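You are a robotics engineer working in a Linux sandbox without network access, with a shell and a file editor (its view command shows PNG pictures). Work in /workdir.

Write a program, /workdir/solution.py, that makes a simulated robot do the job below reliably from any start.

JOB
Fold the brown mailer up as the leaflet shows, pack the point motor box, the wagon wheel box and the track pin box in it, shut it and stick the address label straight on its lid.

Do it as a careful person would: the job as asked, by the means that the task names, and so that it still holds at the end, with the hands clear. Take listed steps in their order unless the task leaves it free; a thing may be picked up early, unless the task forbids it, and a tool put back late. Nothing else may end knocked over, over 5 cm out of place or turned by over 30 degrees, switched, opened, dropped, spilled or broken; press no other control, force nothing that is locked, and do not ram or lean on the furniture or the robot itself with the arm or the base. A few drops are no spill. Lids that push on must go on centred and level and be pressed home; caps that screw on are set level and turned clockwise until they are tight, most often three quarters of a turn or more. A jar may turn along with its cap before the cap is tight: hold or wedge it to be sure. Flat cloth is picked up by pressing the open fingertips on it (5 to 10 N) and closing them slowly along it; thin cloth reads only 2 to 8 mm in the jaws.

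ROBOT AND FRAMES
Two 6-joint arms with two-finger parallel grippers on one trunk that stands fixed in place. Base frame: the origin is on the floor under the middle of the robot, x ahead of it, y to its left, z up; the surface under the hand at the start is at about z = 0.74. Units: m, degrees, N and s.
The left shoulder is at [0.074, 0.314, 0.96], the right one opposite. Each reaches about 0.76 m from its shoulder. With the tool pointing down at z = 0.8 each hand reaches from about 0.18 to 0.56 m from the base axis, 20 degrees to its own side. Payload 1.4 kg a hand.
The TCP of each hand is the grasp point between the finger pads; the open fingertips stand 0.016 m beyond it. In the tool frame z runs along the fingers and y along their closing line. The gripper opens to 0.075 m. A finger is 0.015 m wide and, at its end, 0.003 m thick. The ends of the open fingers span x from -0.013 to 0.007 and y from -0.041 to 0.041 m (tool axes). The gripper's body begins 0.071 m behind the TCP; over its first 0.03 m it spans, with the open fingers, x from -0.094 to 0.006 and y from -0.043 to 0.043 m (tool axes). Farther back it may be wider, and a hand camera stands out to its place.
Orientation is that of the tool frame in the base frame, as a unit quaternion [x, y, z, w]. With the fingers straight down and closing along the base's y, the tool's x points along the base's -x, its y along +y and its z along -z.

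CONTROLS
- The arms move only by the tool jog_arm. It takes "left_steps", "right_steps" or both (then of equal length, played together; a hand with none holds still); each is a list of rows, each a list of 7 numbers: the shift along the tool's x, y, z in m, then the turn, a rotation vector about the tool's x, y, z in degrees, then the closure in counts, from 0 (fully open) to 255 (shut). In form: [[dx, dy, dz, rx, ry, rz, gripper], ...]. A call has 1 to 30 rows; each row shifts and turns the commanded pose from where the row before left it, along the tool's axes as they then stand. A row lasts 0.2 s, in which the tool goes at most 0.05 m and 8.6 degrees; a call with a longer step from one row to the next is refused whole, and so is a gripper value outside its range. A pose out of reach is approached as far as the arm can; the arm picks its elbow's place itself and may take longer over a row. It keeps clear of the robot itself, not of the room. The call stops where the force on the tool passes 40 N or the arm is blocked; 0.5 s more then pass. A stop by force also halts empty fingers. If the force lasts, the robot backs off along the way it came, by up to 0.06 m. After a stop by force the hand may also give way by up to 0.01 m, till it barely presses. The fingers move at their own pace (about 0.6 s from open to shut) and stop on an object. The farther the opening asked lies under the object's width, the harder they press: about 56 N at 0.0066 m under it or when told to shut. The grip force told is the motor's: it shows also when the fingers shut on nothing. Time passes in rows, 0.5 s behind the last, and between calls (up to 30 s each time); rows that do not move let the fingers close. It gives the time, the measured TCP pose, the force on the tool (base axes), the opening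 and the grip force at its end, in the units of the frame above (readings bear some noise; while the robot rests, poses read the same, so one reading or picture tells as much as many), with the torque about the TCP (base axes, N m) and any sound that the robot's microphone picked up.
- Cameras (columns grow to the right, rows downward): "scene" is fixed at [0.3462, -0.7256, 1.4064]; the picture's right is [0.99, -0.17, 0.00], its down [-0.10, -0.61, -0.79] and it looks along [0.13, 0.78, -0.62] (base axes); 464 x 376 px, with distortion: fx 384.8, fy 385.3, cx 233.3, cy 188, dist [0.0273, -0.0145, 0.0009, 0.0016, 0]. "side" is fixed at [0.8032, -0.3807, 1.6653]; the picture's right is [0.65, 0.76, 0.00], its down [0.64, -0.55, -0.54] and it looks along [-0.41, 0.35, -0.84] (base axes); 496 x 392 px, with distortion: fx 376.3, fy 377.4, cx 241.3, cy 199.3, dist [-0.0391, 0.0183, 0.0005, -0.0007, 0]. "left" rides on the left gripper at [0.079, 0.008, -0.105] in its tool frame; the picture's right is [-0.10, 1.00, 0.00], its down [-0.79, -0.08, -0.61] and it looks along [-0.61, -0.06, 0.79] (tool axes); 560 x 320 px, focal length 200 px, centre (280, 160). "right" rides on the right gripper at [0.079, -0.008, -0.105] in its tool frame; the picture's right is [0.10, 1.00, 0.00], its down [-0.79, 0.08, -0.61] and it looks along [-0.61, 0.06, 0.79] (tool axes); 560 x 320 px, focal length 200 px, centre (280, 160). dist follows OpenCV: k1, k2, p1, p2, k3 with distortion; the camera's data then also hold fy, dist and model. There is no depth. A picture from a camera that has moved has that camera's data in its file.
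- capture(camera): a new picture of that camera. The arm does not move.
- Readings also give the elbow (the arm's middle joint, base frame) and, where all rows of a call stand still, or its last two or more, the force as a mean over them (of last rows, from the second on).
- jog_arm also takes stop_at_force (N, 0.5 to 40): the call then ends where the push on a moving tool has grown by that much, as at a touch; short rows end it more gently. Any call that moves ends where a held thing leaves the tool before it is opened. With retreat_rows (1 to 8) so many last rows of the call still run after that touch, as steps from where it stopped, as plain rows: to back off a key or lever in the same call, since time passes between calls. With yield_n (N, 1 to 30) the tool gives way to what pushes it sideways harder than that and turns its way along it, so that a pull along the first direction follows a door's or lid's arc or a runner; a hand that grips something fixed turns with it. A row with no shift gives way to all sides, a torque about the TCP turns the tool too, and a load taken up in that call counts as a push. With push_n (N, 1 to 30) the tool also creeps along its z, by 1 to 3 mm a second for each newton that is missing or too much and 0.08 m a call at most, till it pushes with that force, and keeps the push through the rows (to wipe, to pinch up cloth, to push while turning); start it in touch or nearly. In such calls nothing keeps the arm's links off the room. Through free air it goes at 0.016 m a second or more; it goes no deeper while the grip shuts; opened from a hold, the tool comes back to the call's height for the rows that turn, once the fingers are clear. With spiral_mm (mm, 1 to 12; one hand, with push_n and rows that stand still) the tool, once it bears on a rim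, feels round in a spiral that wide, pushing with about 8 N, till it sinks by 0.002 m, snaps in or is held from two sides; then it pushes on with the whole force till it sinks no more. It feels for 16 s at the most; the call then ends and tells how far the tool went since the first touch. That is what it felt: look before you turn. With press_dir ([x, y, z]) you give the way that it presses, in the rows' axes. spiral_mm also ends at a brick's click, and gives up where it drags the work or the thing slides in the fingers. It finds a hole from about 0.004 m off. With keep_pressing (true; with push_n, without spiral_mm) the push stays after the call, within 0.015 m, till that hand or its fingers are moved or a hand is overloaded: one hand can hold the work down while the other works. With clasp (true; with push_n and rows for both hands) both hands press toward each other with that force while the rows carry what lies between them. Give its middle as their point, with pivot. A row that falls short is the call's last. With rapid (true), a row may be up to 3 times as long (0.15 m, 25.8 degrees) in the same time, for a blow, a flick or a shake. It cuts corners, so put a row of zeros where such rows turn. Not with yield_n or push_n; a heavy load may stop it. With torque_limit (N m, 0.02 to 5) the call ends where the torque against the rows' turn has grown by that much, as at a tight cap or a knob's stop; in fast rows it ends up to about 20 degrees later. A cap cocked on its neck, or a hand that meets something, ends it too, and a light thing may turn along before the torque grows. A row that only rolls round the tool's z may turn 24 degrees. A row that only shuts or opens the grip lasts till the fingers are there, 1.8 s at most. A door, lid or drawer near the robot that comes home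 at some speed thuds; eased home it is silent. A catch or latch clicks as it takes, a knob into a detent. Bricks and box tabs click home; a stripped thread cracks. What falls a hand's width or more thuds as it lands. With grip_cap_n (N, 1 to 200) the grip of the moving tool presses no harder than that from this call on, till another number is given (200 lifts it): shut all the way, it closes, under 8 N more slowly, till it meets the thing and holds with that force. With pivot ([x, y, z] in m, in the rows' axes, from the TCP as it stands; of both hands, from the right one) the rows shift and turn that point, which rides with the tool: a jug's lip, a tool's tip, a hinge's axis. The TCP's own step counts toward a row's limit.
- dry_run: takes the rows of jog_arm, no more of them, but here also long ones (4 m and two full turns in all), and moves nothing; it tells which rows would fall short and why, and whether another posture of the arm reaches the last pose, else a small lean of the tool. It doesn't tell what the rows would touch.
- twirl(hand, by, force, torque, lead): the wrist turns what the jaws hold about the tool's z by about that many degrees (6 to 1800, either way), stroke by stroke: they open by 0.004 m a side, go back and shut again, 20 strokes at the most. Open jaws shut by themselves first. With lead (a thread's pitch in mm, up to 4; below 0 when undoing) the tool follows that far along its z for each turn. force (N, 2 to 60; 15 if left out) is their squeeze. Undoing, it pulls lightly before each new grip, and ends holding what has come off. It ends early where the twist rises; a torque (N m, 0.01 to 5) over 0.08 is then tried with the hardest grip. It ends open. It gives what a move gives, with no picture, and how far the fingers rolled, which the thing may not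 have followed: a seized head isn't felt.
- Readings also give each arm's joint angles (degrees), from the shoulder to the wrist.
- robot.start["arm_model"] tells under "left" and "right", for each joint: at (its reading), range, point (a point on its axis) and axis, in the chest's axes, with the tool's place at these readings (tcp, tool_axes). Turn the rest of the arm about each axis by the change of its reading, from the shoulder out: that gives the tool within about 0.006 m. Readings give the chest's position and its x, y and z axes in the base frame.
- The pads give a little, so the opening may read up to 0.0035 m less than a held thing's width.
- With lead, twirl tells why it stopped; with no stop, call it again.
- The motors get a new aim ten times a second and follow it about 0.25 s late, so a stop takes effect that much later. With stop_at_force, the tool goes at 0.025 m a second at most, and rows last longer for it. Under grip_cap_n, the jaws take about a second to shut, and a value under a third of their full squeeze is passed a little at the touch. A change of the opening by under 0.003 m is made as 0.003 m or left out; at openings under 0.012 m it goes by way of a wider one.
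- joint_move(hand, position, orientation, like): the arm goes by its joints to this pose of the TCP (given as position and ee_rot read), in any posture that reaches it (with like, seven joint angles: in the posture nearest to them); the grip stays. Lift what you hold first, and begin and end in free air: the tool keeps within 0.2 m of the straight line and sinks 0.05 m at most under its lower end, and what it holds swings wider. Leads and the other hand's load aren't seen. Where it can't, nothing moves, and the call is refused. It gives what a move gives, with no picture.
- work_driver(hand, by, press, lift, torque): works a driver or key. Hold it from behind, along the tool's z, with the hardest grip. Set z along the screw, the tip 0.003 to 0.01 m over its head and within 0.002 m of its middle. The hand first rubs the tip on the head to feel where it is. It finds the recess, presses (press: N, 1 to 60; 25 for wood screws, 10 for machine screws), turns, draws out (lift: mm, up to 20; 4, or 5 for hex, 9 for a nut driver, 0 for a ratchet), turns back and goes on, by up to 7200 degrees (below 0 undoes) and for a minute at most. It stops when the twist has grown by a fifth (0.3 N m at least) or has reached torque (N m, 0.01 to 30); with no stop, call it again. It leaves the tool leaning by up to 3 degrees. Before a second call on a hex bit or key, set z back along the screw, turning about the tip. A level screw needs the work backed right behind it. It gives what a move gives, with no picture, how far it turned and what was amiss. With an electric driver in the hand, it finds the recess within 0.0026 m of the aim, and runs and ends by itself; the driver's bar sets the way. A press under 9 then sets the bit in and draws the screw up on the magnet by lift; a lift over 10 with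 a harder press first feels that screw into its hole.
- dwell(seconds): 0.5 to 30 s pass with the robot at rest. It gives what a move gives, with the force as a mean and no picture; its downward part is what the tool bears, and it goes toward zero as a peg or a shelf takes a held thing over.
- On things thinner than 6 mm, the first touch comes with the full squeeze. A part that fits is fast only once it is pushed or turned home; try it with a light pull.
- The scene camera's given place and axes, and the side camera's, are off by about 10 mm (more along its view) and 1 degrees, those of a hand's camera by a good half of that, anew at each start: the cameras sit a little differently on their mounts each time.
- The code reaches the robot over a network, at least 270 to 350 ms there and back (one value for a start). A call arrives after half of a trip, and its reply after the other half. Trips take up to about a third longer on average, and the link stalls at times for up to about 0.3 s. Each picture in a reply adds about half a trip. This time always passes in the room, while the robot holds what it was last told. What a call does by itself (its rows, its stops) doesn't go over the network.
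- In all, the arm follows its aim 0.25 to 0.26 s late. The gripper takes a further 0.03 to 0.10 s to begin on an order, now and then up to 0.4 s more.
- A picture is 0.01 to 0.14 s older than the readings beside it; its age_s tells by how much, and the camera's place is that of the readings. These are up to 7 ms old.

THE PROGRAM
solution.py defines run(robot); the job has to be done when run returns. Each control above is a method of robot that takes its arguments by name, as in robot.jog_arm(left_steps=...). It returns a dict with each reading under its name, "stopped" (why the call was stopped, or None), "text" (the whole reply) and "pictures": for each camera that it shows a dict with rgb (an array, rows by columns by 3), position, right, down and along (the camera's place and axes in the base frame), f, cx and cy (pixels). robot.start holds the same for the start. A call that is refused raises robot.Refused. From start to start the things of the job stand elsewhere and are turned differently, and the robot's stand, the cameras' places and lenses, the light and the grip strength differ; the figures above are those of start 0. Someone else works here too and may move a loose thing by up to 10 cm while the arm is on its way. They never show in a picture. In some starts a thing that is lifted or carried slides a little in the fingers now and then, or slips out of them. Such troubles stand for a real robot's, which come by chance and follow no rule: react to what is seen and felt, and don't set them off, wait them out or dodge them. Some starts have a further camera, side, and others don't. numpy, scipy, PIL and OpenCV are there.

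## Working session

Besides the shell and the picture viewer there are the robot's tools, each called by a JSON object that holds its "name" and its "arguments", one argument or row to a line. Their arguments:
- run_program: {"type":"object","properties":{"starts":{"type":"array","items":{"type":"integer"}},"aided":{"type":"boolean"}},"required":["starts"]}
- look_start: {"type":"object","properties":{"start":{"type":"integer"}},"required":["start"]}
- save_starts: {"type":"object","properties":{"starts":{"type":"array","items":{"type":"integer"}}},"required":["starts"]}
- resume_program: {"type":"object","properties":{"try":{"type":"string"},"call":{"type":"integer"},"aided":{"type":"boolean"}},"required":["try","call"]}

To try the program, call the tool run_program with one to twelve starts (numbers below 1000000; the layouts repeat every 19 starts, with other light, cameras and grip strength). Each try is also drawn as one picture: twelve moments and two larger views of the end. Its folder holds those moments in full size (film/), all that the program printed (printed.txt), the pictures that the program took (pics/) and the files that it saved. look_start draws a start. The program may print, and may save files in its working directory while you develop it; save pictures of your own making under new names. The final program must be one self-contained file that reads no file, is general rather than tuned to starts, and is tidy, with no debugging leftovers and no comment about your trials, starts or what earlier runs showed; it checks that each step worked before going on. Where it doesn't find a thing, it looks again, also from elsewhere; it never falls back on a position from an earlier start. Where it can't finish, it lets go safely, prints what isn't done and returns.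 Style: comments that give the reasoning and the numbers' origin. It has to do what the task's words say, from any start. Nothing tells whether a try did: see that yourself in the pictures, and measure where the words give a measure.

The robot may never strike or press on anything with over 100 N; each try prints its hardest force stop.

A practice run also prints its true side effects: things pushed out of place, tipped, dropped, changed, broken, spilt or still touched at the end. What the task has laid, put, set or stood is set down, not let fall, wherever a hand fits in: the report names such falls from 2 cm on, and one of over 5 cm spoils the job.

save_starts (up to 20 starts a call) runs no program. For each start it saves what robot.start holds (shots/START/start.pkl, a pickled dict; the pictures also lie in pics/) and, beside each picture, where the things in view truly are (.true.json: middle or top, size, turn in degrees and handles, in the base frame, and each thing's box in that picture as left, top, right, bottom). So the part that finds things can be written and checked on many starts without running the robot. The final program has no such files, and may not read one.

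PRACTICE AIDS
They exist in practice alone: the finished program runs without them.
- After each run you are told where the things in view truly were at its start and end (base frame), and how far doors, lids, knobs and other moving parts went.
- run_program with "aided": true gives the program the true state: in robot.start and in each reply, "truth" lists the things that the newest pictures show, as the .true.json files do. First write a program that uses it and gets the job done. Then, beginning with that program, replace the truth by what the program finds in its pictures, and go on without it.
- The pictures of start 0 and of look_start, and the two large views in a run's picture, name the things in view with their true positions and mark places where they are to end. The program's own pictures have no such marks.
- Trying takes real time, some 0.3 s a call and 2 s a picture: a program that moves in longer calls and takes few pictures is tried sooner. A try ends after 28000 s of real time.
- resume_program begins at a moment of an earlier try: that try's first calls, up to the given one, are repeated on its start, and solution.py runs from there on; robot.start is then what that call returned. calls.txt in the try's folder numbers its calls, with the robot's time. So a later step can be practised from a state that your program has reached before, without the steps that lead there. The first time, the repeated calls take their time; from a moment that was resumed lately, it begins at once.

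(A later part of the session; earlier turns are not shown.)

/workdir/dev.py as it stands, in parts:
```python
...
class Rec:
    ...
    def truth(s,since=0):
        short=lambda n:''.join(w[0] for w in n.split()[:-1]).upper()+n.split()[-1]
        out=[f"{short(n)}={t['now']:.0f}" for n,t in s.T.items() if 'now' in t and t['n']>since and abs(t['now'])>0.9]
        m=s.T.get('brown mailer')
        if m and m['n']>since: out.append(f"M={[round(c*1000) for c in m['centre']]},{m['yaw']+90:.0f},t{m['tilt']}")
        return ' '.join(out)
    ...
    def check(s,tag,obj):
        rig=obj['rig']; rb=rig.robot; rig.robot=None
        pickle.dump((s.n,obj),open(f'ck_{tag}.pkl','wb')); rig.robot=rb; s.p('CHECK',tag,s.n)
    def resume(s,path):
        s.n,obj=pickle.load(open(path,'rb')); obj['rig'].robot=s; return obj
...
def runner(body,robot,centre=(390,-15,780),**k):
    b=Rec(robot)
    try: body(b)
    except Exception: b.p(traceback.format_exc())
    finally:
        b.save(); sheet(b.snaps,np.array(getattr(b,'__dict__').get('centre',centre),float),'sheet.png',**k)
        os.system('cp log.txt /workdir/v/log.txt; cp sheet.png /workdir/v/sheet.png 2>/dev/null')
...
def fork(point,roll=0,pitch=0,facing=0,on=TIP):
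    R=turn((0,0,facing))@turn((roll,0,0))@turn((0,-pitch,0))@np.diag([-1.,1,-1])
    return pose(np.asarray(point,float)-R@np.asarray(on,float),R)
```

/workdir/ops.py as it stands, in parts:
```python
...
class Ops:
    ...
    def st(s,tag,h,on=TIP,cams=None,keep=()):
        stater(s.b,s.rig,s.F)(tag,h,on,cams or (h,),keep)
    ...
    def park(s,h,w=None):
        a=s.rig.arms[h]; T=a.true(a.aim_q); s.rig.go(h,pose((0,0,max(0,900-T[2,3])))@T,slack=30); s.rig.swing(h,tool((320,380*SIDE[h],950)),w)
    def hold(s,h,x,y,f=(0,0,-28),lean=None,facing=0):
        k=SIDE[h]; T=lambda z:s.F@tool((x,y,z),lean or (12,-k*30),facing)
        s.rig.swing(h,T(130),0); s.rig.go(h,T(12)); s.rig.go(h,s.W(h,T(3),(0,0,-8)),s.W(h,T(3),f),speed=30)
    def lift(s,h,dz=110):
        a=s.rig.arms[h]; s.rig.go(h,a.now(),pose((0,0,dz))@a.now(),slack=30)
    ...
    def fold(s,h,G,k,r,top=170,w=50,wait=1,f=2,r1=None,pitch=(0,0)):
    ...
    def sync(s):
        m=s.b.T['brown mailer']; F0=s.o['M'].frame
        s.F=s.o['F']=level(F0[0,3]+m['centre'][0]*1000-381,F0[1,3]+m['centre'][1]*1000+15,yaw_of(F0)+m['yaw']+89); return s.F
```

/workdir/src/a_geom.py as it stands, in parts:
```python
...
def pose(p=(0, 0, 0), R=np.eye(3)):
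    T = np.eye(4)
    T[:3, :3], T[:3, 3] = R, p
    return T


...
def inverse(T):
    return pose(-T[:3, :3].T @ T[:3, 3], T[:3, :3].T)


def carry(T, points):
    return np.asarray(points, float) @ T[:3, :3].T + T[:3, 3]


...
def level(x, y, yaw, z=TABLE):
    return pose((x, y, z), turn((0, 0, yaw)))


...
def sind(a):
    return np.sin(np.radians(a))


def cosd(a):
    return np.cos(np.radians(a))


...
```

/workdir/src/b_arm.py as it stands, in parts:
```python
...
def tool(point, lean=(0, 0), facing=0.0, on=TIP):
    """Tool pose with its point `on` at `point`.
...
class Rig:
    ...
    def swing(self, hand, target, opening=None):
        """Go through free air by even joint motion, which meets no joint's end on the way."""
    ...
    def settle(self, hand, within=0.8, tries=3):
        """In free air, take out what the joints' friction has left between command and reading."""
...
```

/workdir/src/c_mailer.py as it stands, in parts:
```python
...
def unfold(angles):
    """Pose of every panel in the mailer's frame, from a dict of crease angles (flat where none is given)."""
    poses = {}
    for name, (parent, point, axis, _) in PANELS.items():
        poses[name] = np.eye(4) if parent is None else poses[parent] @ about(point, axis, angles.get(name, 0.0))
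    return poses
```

```bash
cd /workdir; cat > solution.py <<'E'
import sys; sys.path.insert(0,'/workdir')
from ops import *
def body(b):
    o=b.resume('/workdir/runs/028_start0/ck_ears.pkl'); s=Ops(b,o); rig=s.rig; s.st('s','left',cams=('side',)); F=s.sync()
    s.hold('right',35,-25,(-6,0,-30),(5,38),55); G=F@level(-56.5,-24,-90,0); h='left'; k=-1; r=72.6; L=rig.arms[h]
    l,p,d,f,w=10,8,9,16,50
    ON=np.array([3,w/2*k,16.])
    P=lambda y,z: G@fork((0,k*y,z),-k*l,p,0,ON)
    W=lambda T,fy,fz: s.W(h,T,(0,k*fy,fz),ON,G)
    rig.swing(h,P(r+6,110),w)
    rig.go(h,(P(r+6,10),w),on=ON); rig.settle(h)
    rig.go(h,W(P(r+6,1),0,-d),speed=20,on=ON)
    z0=carry(inverse(G)@L.now(),ON)[2]+0.15*L.force[2]; b.p(l,p,d,f,w,'z0',z0)
    def pr(t):
        b.capture(camera=h); q=carry(inverse(G)@L.now(),ON); a=b.T['front wall']['now']; b.p('   ',t,q,L.force,'a',a,'slip',-q[1]*sind(-a)+(q[2]-z0)*cosd(a),'r',np.hypot(q[1],q[2]-z0),b.truth(b.n-1))
    rig.go(h,W(P(r,z0),-f,-d),speed=30,on=ON); pr('in')
    A=lambda a,f=f,t=1.5: W(P(r*cosd(a),z0+r*sind(a)),-f*cosd(a)-t*sind(a),-f*sind(a)+t*cosd(a))
    rig.go(h,A(0,t=0),A(3),speed=10,on=ON); pr(3)
    for a in (10,17,24,30): rig.go(h,A(a),speed=20,on=ON); pr(a)
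    rig.go(h,A(20),A(10,f=8,t=0),speed=25,on=ON); pr('back'); rig.go(h,P(r+8,14),on=ON,speed=40); pr('off')
    assert b.T['front wall']['now']>3
    s.lift(h,40); s.lift('right',20); F=s.sync(); T=lambda z:F@tool((35,-45,z),(5,38),40); rig.go('right',T(12),s.W('right',T(3),(-3,0,-30)),speed=40)
    s.fold(h,F@level(-56.5,35,-90,0),-1,72.6,top=155,f=5,r1=58,pitch=(10,25),w=30)
    s.st('front','left',cams=('left','side','scene'),keep=('side','left')); F=s.sync()
    b.check('front',o)
    aw=b.T['front wall']['now']; assert aw>60
    def ear(h,top=160):
        k=SIDE[h]; n=h+' front ear'
        def P(a,r=48,u=36):
            U=unfold({'front':aw,n:a})[n]
            return s.F@fork(carry(U,(-56.5-r,k*(90+u),-5)),0,0,0)
        a0=b.T[n]['now']
        rig.swing(h,pose((0,0,90))@P(a0-25),0); rig.go(h,P(a0-25)); s.st('behind',h,keep=(h,))
        for t in (45,90,top):
            rig.go(h,*[P(a) for a in np.linspace(a0,t,6)],speed=60); a0=t; s.st(f'ear{t}',h)
        rig.go(h,*[P(a) for a in np.linspace(top,60,5)],pose((0,0,70))@P(60)); s.st('off',h,keep=(h,))
    ear('left'); s.lift('right'); s.park('left'); s.park('right')
    s.hold('left',25,45,(-2,0,-25),(5,-38),-40); ear('right'); s.lift('left'); s.park('right'); s.park('left')
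    s.st('end','left',cams=('side','scene'),keep=('side','scene')); s.sync()
    b.check('ears',o)
def run(robot): runner(body,robot,size=250)
E
```

```text
(no output)
```

{"name": "resume_program", "arguments": {
  "try": "028_start0",
  "call": 179,
  "aided": true
}}

```text
start 0: the program ran to its end; ended at 318 s after 26 calls; force stops 0; side effects: parcel is still touched; picture: runs/033_start0/film.png
truly, at the start (base frame, m): brown mailer middle [0.381, -0.015, 0.741], turned -89.0 degrees; point motor box middle [0.573, 0.393, 0.754], turned -5.0 degrees; brown mailer inside top [0.385, -0.015, 0.743], turned -89.0 degrees; wagon wheel box middle [0.565, 0.311, 0.754], turned -5.0 degrees; track pin box middle [0.557, 0.229, 0.754], turned -5.0 degrees; address label middle [0.507, -0.368, 0.815], turned -97.0 degrees; brown mailer right front ear middle [0.291, -0.131, 0.741], turned to -0.0 degrees (shut 90.0, open 0.0); brown mailer front wall middle [0.288, -0.016, 0.741], turned to 0.0 degrees (shut 90.0, open 0.0); brown mailer right outer wall middle [0.382, -0.145, 0.741], turned to -0.0 degrees (shut 90.0, open 0.0); brown mailer right wall top middle [0.383, -0.185, 0.741], turned to 0.0 degrees (shut 90.0, open 0.0); brown mailer right inner wall middle [0.383, -0.224, 0.741], turned to 0.0 degrees (shut 90.0, open 0.0); brown mailer right back ear middle [0.474, -0.13, 0.741], turned to 0.0 degrees (shut 90.0, open 0.0); brown mailer back wall middle [0.474, -0.014, 0.741], turned to -0.0 degrees (shut 90.0, open 0.0); brown mailer left front ear middle [0.288, 0.099, 0.741], turned to -0.0 degrees (shut 90.0, open 0.0); brown mailer left outer wall middle [0.38, 0.115, 0.741], turned to -0.0 degrees (shut 90.0,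 open 0.0); brown mailer left back ear middle [0.472, 0.101, 0.741], turned to 0.0 degrees (shut 90.0, open 0.0)
truly, at the end (base frame, m): brown mailer middle [0.379, -0.013, 0.741], turned -89.0 degrees; point motor box middle [0.573, 0.393, 0.754], turned -5.0 degrees; brown mailer inside top [0.383, -0.013, 0.743], turned -89.0 degrees; wagon wheel box middle [0.565, 0.311, 0.754], turned -5.0 degrees; track pin box middle [0.557, 0.229, 0.754], turned -5.0 degrees; address label middle [0.507, -0.368, 0.815], turned -97.0 degrees; brown mailer front wall middle [0.286, -0.014, 0.742], turned to 0.0 degrees (shut 90.0, open 0.0); brown mailer back wall middle [0.472, -0.012, 0.741], turned to 0.0 degrees (shut 90.0, open 0.0); brown mailer right back ear middle [0.471, -0.103, 0.767], turned to 88.8 degrees (shut 90.0, open 0.0); brown mailer right front ear middle [0.288, -0.13, 0.742], turned to 0.0 degrees (shut 90.0, open 0.0); brown mailer right outer wall middle [0.38, -0.143, 0.741], turned to 0.0 degrees (shut 90.0, open 0.0); brown mailer right wall top middle [0.381, -0.183, 0.742], turned to -0.0 degrees (shut 90.0, open 0.0); brown mailer left back ear middle [0.469, 0.078, 0.767], turned to 88.2 degrees (shut 90.0, open 0.0); brown mailer left front ear middle [0.286, 0.101, 0.742], turned to 0.0 degrees (shut 90.0, open 0.0); brown mailer lid middle [0.563, -0.011, 0.742], turned to -0.0 degrees (shut 90.0, open 0.0); brown mailer right lid wing middle [0.564, -0.121, 0.742], turned to 0.1 degrees (shut 90.0, open 0.0)
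truly, parts that move: brown mailer right front ear turns from 90 (shut) to 0 (open) degrees: -0 at the start, -0 to -0 on the way, 0 at the end; brown mailer front wall turns from 90 (shut) to 0 (open) degrees: 0 at the start, 0 to 14.3 on the way, 0 at the end; brown mailer right outer wall turns from 90 (shut) to 0 (open) degrees: -0 at the start, -0 to -0 on the way, 0 at the end; brown mailer right wall top turns from 90 (shut) to 0 (open) degrees: 0 at the start, 0 to 0 on the way, -0 at the end; brown mailer right inner wall turns from 90 (shut) to 0 (open) degrees: 0 at the start, 0 to 0 on the way, -0 at the end; brown mailer right back ear turns from 90 (shut) to 0 (open) degrees: 0 at the start, 0 to 88.9 on the way, 88.8 at the end; brown mailer back wall turns from 90 (shut) to 0 (open) degrees: -0 at the start, -0 to -0 on the way, 0 at the end; brown mailer left front ear turns from 90 (shut) to 0 (open) degrees: -0 at the start, -0 to -0 on the way, 0 at the end
```

```bash
cd /workdir; cut -c1-170 v/log.txt
```

```text
[180] s [-60.  395.1 210.3] [1.4 0.9 0. ] w0 M=[379, -14, 741],1,t0
10 8 9 16 50 z0 2.7
    in [ -4.7 -69.4   1.9] [-10.3   2.1   4. ] a 0.0 slip -0.8 r 69.4 RBear=89 LBear=88 M=[379, -14, 741],1,t0
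    3 [ -4.1 -68.7   5.5] [-9.3  0.5 -0.4] a 1.9 slip 0.6 r 68.8 Fwall=2 RBear=89 LBear=88 M=[379, -14, 741],1,t0
    10 [ -4.2 -68.1  12.8] [-9.7  0.  -2. ] a 7.6 slip 1.0 r 68.8 Fwall=8 RBear=89 LBear=88 M=[379, -14, 741],1,t0
    17 [ -4.7 -66.8  20.4] [-9.6 -0.4 -0.9] a 14.3 slip 0.7 r 69.1 Fwall=14 RBear=89 LBear=88 M=[379, -14, 741],1,t0
    24 [  0.4 -35.6  33.3] [-1.  -0.7 -0.9] a -0.0 slip 30.6 r 46.9 RBear=89 LBear=88 M=[379, -14, 741],1,t0
    30 [  1.2 -32.9  35.2] [ 0.5 -0.5 -0.9] a 0.0 slip 32.5 r 46.2 RBear=89 LBear=88 M=[379, -14, 741],1,t0
    back [  1.4 -52.1  14.9] [-1.3  0.9  0.9] a 0.0 slip 12.2 r 53.5 RBear=89 LBear=88 M=[379, -13, 741],1,t0
    off [ -1.7 -80.6   8.7] [-0.5  0.9  0.1] a 0.0 slip 6.0 r 80.8 RBear=89 LBear=88 M=[379, -13, 741],1,t0
Traceback (most recent call last):
  File "/workdir/dev.py", line 55, in runner
    try: body(b)
         ~~~~^^^
  File "solution.py", line 21, in body
    assert b.T['front wall']['now']>3
           ^^^^^^^^^^^^^^^^^^^^^^^^^^
AssertionError
```

```bash
cd /workdir; cat > solution.py <<'E'
import sys; sys.path.insert(0,'/workdir')
from ops import *
def body(b):
    o=b.resume('/workdir/runs/028_start0/ck_ears.pkl'); s=Ops(b,o); rig=s.rig; s.st('s','left',cams=('side',)); F=s.sync()
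    s.hold('right',35,-25,(-5,0,-30),(5,38),55); G=F@level(-56.5,-24,-90,0); h='left'; k=-1; r=72.6; L=rig.arms[h]; first=True
    for l,dl,p,d,f,w in ((10,0,8,9,11,50),(10,0,0,9,11,50),(5,0,0,9,11,74),(20,0,0,9,11,50),(10,-1,0,9,11,50),(10,1,0,9,11,50),(10,0,-8,9,11,60)):
        ON=np.array([3,w/2*k,16.])
        P=lambda y,z,a=0: G@fork((0,k*y,z),-k*(l+dl*a*.8),p,0,ON)
        W=lambda T,fy,fz: s.W(h,T,(0,k*fy,fz),ON,G)
        if first: rig.swing(h,P(r+6,110),w); first=False
        rig.go(h,(P(r+6,10),w),on=ON); rig.settle(h)
        rig.go(h,W(P(r+6,1),0,-d),speed=20,on=ON)
        z0=carry(inverse(G)@L.now(),ON)[2]+0.15*L.force[2]; out=[]
        def pr():
            b.capture(camera=h); q=carry(inverse(G)@L.now(),ON); a=b.T['front wall']['now']; out.append(f'{a:.0f}/{-q[1]*sind(-a)+(q[2]-z0)*cosd(a):.1f}'); return a
        rig.go(h,W(P(r,z0),-f,-d),speed=30,on=ON); pr()
        A=lambda a,f=f,t=1.5: W(P(r*cosd(a),z0+r*sind(a),a),-f*cosd(a)-t*sind(a),-f*sind(a)+t*cosd(a))
        rig.go(h,A(0,t=0),A(3),speed=10,on=ON); pr()
        for a in (10,14,18,22,26):
            rig.go(h,A(a),speed=20,on=ON,slack=20)
            if pr()<3: break
        rig.go(h,P(r+8,30),on=ON,speed=150); pr(); b.p((l,dl,p,d,f,w),f'z0 {z0:.1f}',*out,b.truth(b.n-1))
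def run(robot): runner(body,robot,size=250)
E
```

```text
(no output)
```

{"name": "resume_program", "arguments": {
  "try": "028_start0",
  "call": 179,
  "aided": true
}}

```text
start 0: the program ran to its end; ended at 424 s after 131 calls; force stops 0; side effects: parcel is still touched; picture: runs/034_start0/film.png
truly, at the start (base frame, m): brown mailer middle [0.381, -0.015, 0.741], turned -89.0 degrees; point motor box middle [0.573, 0.393, 0.754], turned -5.0 degrees; brown mailer inside top [0.385, -0.015, 0.743], turned -89.0 degrees; wagon wheel box middle [0.565, 0.311, 0.754], turned -5.0 degrees; track pin box middle [0.557, 0.229, 0.754], turned -5.0 degrees; address label middle [0.507, -0.368, 0.815], turned -97.0 degrees; brown mailer right front ear middle [0.291, -0.131, 0.741], turned to -0.0 degrees (shut 90.0, open 0.0); brown mailer front wall middle [0.288, -0.016, 0.741], turned to 0.0 degrees (shut 90.0, open 0.0); brown mailer right outer wall middle [0.382, -0.145, 0.741], turned to -0.0 degrees (shut 90.0, open 0.0); brown mailer right wall top middle [0.383, -0.185, 0.741], turned to 0.0 degrees (shut 90.0, open 0.0); brown mailer right inner wall middle [0.383, -0.224, 0.741], turned to 0.0 degrees (shut 90.0, open 0.0); brown mailer right back ear middle [0.474, -0.13, 0.741], turned to 0.0 degrees (shut 90.0, open 0.0); brown mailer back wall middle [0.474, -0.014, 0.741], turned to -0.0 degrees (shut 90.0, open 0.0); brown mailer left front ear middle [0.288, 0.099, 0.741], turned to -0.0 degrees (shut 90.0, open 0.0); brown mailer left outer wall middle [0.38, 0.115, 0.741], turned to -0.0 degrees (shut 90.0, open 0.0); brown mailer left back ear middle [0.472, 0.101, 0.741], turned to 0.0 degrees (shut 90.0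, open 0.0)
truly, at the end (base frame, m): brown mailer middle [0.379, -0.012, 0.741], turned -89.0 degrees; point motor box middle [0.573, 0.393, 0.754], turned -5.0 degrees; brown mailer inside top [0.383, -0.012, 0.743], turned -89.0 degrees; wagon wheel box middle [0.565, 0.311, 0.754], turned -5.0 degrees; track pin box middle [0.557, 0.229, 0.754], turned -5.0 degrees; address label middle [0.507, -0.368, 0.815], turned -97.0 degrees; brown mailer front wall middle [0.288, -0.013, 0.751], turned to 14.6 degrees (shut 90.0, open 0.0); brown mailer back wall middle [0.473, -0.011, 0.741], turned to 0.0 degrees (shut 90.0, open 0.0); brown mailer right back ear middle [0.472, -0.102, 0.767], turned to 88.7 degrees (shut 90.0, open 0.0); brown mailer right front ear middle [0.29, -0.128, 0.75], turned to 0.0 degrees (shut 90.0, open 0.0); brown mailer right outer wall middle [0.381, -0.142, 0.742], turned to 0.0 degrees (shut 90.0, open 0.0); brown mailer left back ear middle [0.47, 0.079, 0.767], turned to 88.1 degrees (shut 90.0, open 0.0); brown mailer right wall top middle [0.381, -0.182, 0.742], turned to -0.0 degrees (shut 90.0, open 0.0); brown mailer left front ear middle [0.288, 0.102, 0.75], turned to 0.0 degrees (shut 90.0, open 0.0); brown mailer lid middle [0.564, -0.011, 0.742], turned to -0.0 degrees (shut 90.0, open 0.0); brown mailer left outer wall middle [0.378, 0.118, 0.742], turned to 0.0 degrees (shut 90.0, open 0.0)
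truly, parts that move: brown mailer right front ear turns from 90 (shut) to 0 (open) degrees: -0 at the start, -0 to -0 on the way, 0 at the end; brown mailer front wall turns from 90 (shut) to 0 (open) degrees: 0 at the start, 0 to 33.8 on the way, 14.6 at the end; brown mailer right outer wall turns from 90 (shut) to 0 (open) degrees: -0 at the start, -0 to -0 on the way, 0 at the end; brown mailer right wall top turns from 90 (shut) to 0 (open) degrees: 0 at the start, 0 to 0 on the way, -0 at the end; brown mailer right inner wall turns from 90 (shut) to 0 (open) degrees: 0 at the start, 0 to 0 on the way, -0 at the end; brown mailer right back ear turns from 90 (shut) to 0 (open) degrees: 0 at the start, 0 to 88.9 on the way, 88.7 at the end; brown mailer back wall turns from 90 (shut) to 0 (open) degrees: -0 at the start, -0 to -0 on the way, 0 at the end; brown mailer left front ear turns from 90 (shut) to 0 (open) degrees: -0 at the start, -0 to -0 on the way, 0 at the end
```

```bash
cd /workdir; cut -c1-170 v/log.txt
```

```text
[180] s [-60.  395.1 210.3] [1.4 0.9 0. ] w0 M=[379, -14, 741],1,t0
(10, 0, 8, 9, 11, 50) z0 2.4 0/-0.4 2/0.7 7/0.9 10/1.2 -0/23.6 -0/25.1 RBear=89 LBear=88 M=[379, -14, 741],1,t0
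(10, 0, 0, 9, 11, 50) z0 2.6 -0/-0.7 2/0.2 8/0.9 12/1.0 15/1.2 0/27.9 0/26.8 RBear=89 LBear=88 M=[379, -13, 741],1,t0
   NOTE 227 left hand out of reach, approa row 2 (row 2: the arm would meet the other arm; short by 0.003 m and 0.0 degrees)
   NOTE 229 left hand out of reach, approa row 1 (row 1: the arm would meet the other arm; short by 0.031 m and 1.0 degrees)
(5, 0, 0, 9, 11, 74) z0 2.3 -0/-0.7 -0/-0.6 -0/-0.6 -0/-0.6 RBear=89 LBear=88 M=[379, -13, 741],1,t0
(20, 0, 0, 9, 11, 50) z0 2.8 2/-2.8 4/-1.9 11/-1.1 15/-1.1 18/-0.9 22/-0.7 26/-0.4 8/16.9 Fwall=8 RBear=89 LBear=88 M=[379, -13, 741],1,t0
   NOTE 261 left hand out of reach, approa row 1 (row 1: the arm would meet the other arm; short by 0.003 m and 3.0 degrees)
   NOTE 263 left hand out of reach, approa row 1 (row 1: the arm would meet the other arm; short by 0.003 m and 0.0 degrees)
   NOTE 265 left hand out of reach, approa row 1 (row 1: the arm would meet the other arm; short by 0.004 m and 1.0 degrees)
   NOTE 267 left hand out of reach, approa row 1 (row 1: the arm would meet the other arm; short by 0.004 m and 1.0 degrees)
(10, -1, 0, 9, 11, 50) z0 2.4 8/-9.7 12/-9.3 16/-8.6 16/-8.6 16/-8.6 17/-8.5 17/-8.5 20/-1.0 Fwall=20 RBear=89 LBear=88 M=[380, -13, 741],1,t0
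(10, 1, 0, 9, 11, 50) z0 2.2 7/-8.9 11/-7.7 18/-6.1 21/-5.8 24/-4.9 28/-4.5 32/-3.0 12/12.5 Fwall=12 RBear=89 LBear=88 M=[380, -13, 741],1,t0
(10, 0, -8, 9, 11, 60) z0 3.8 12/-14.3 14/-12.6 20/-12.6 23/-11.1 27/-10.1 30/-10.0 34/-9.2 15/4.2 Fwall=15 RBear=89 LBear=88 M=[379, -12, 741],1,t0
```

```bash
cd /workdir && ls && wc -l src/*.py dev.py ops.py
```

```text
__pycache__
cal0.pkl
dev.py
fing.py
flat.py
kin.py
lay.py
ops.py
pics
runs
shots
solution.py
src
start0
t1.py
t10.py
t2.py
t3.py
t4.py
t5.py
t6.py
t7.py
t8.py
t9.py
tools.py
v
  186 src/a_geom.py
  293 src/b_arm.py
   54 src/c_mailer.py
  247 src/d_see.py
   98 dev.py
   39 ops.py
  917 total
```

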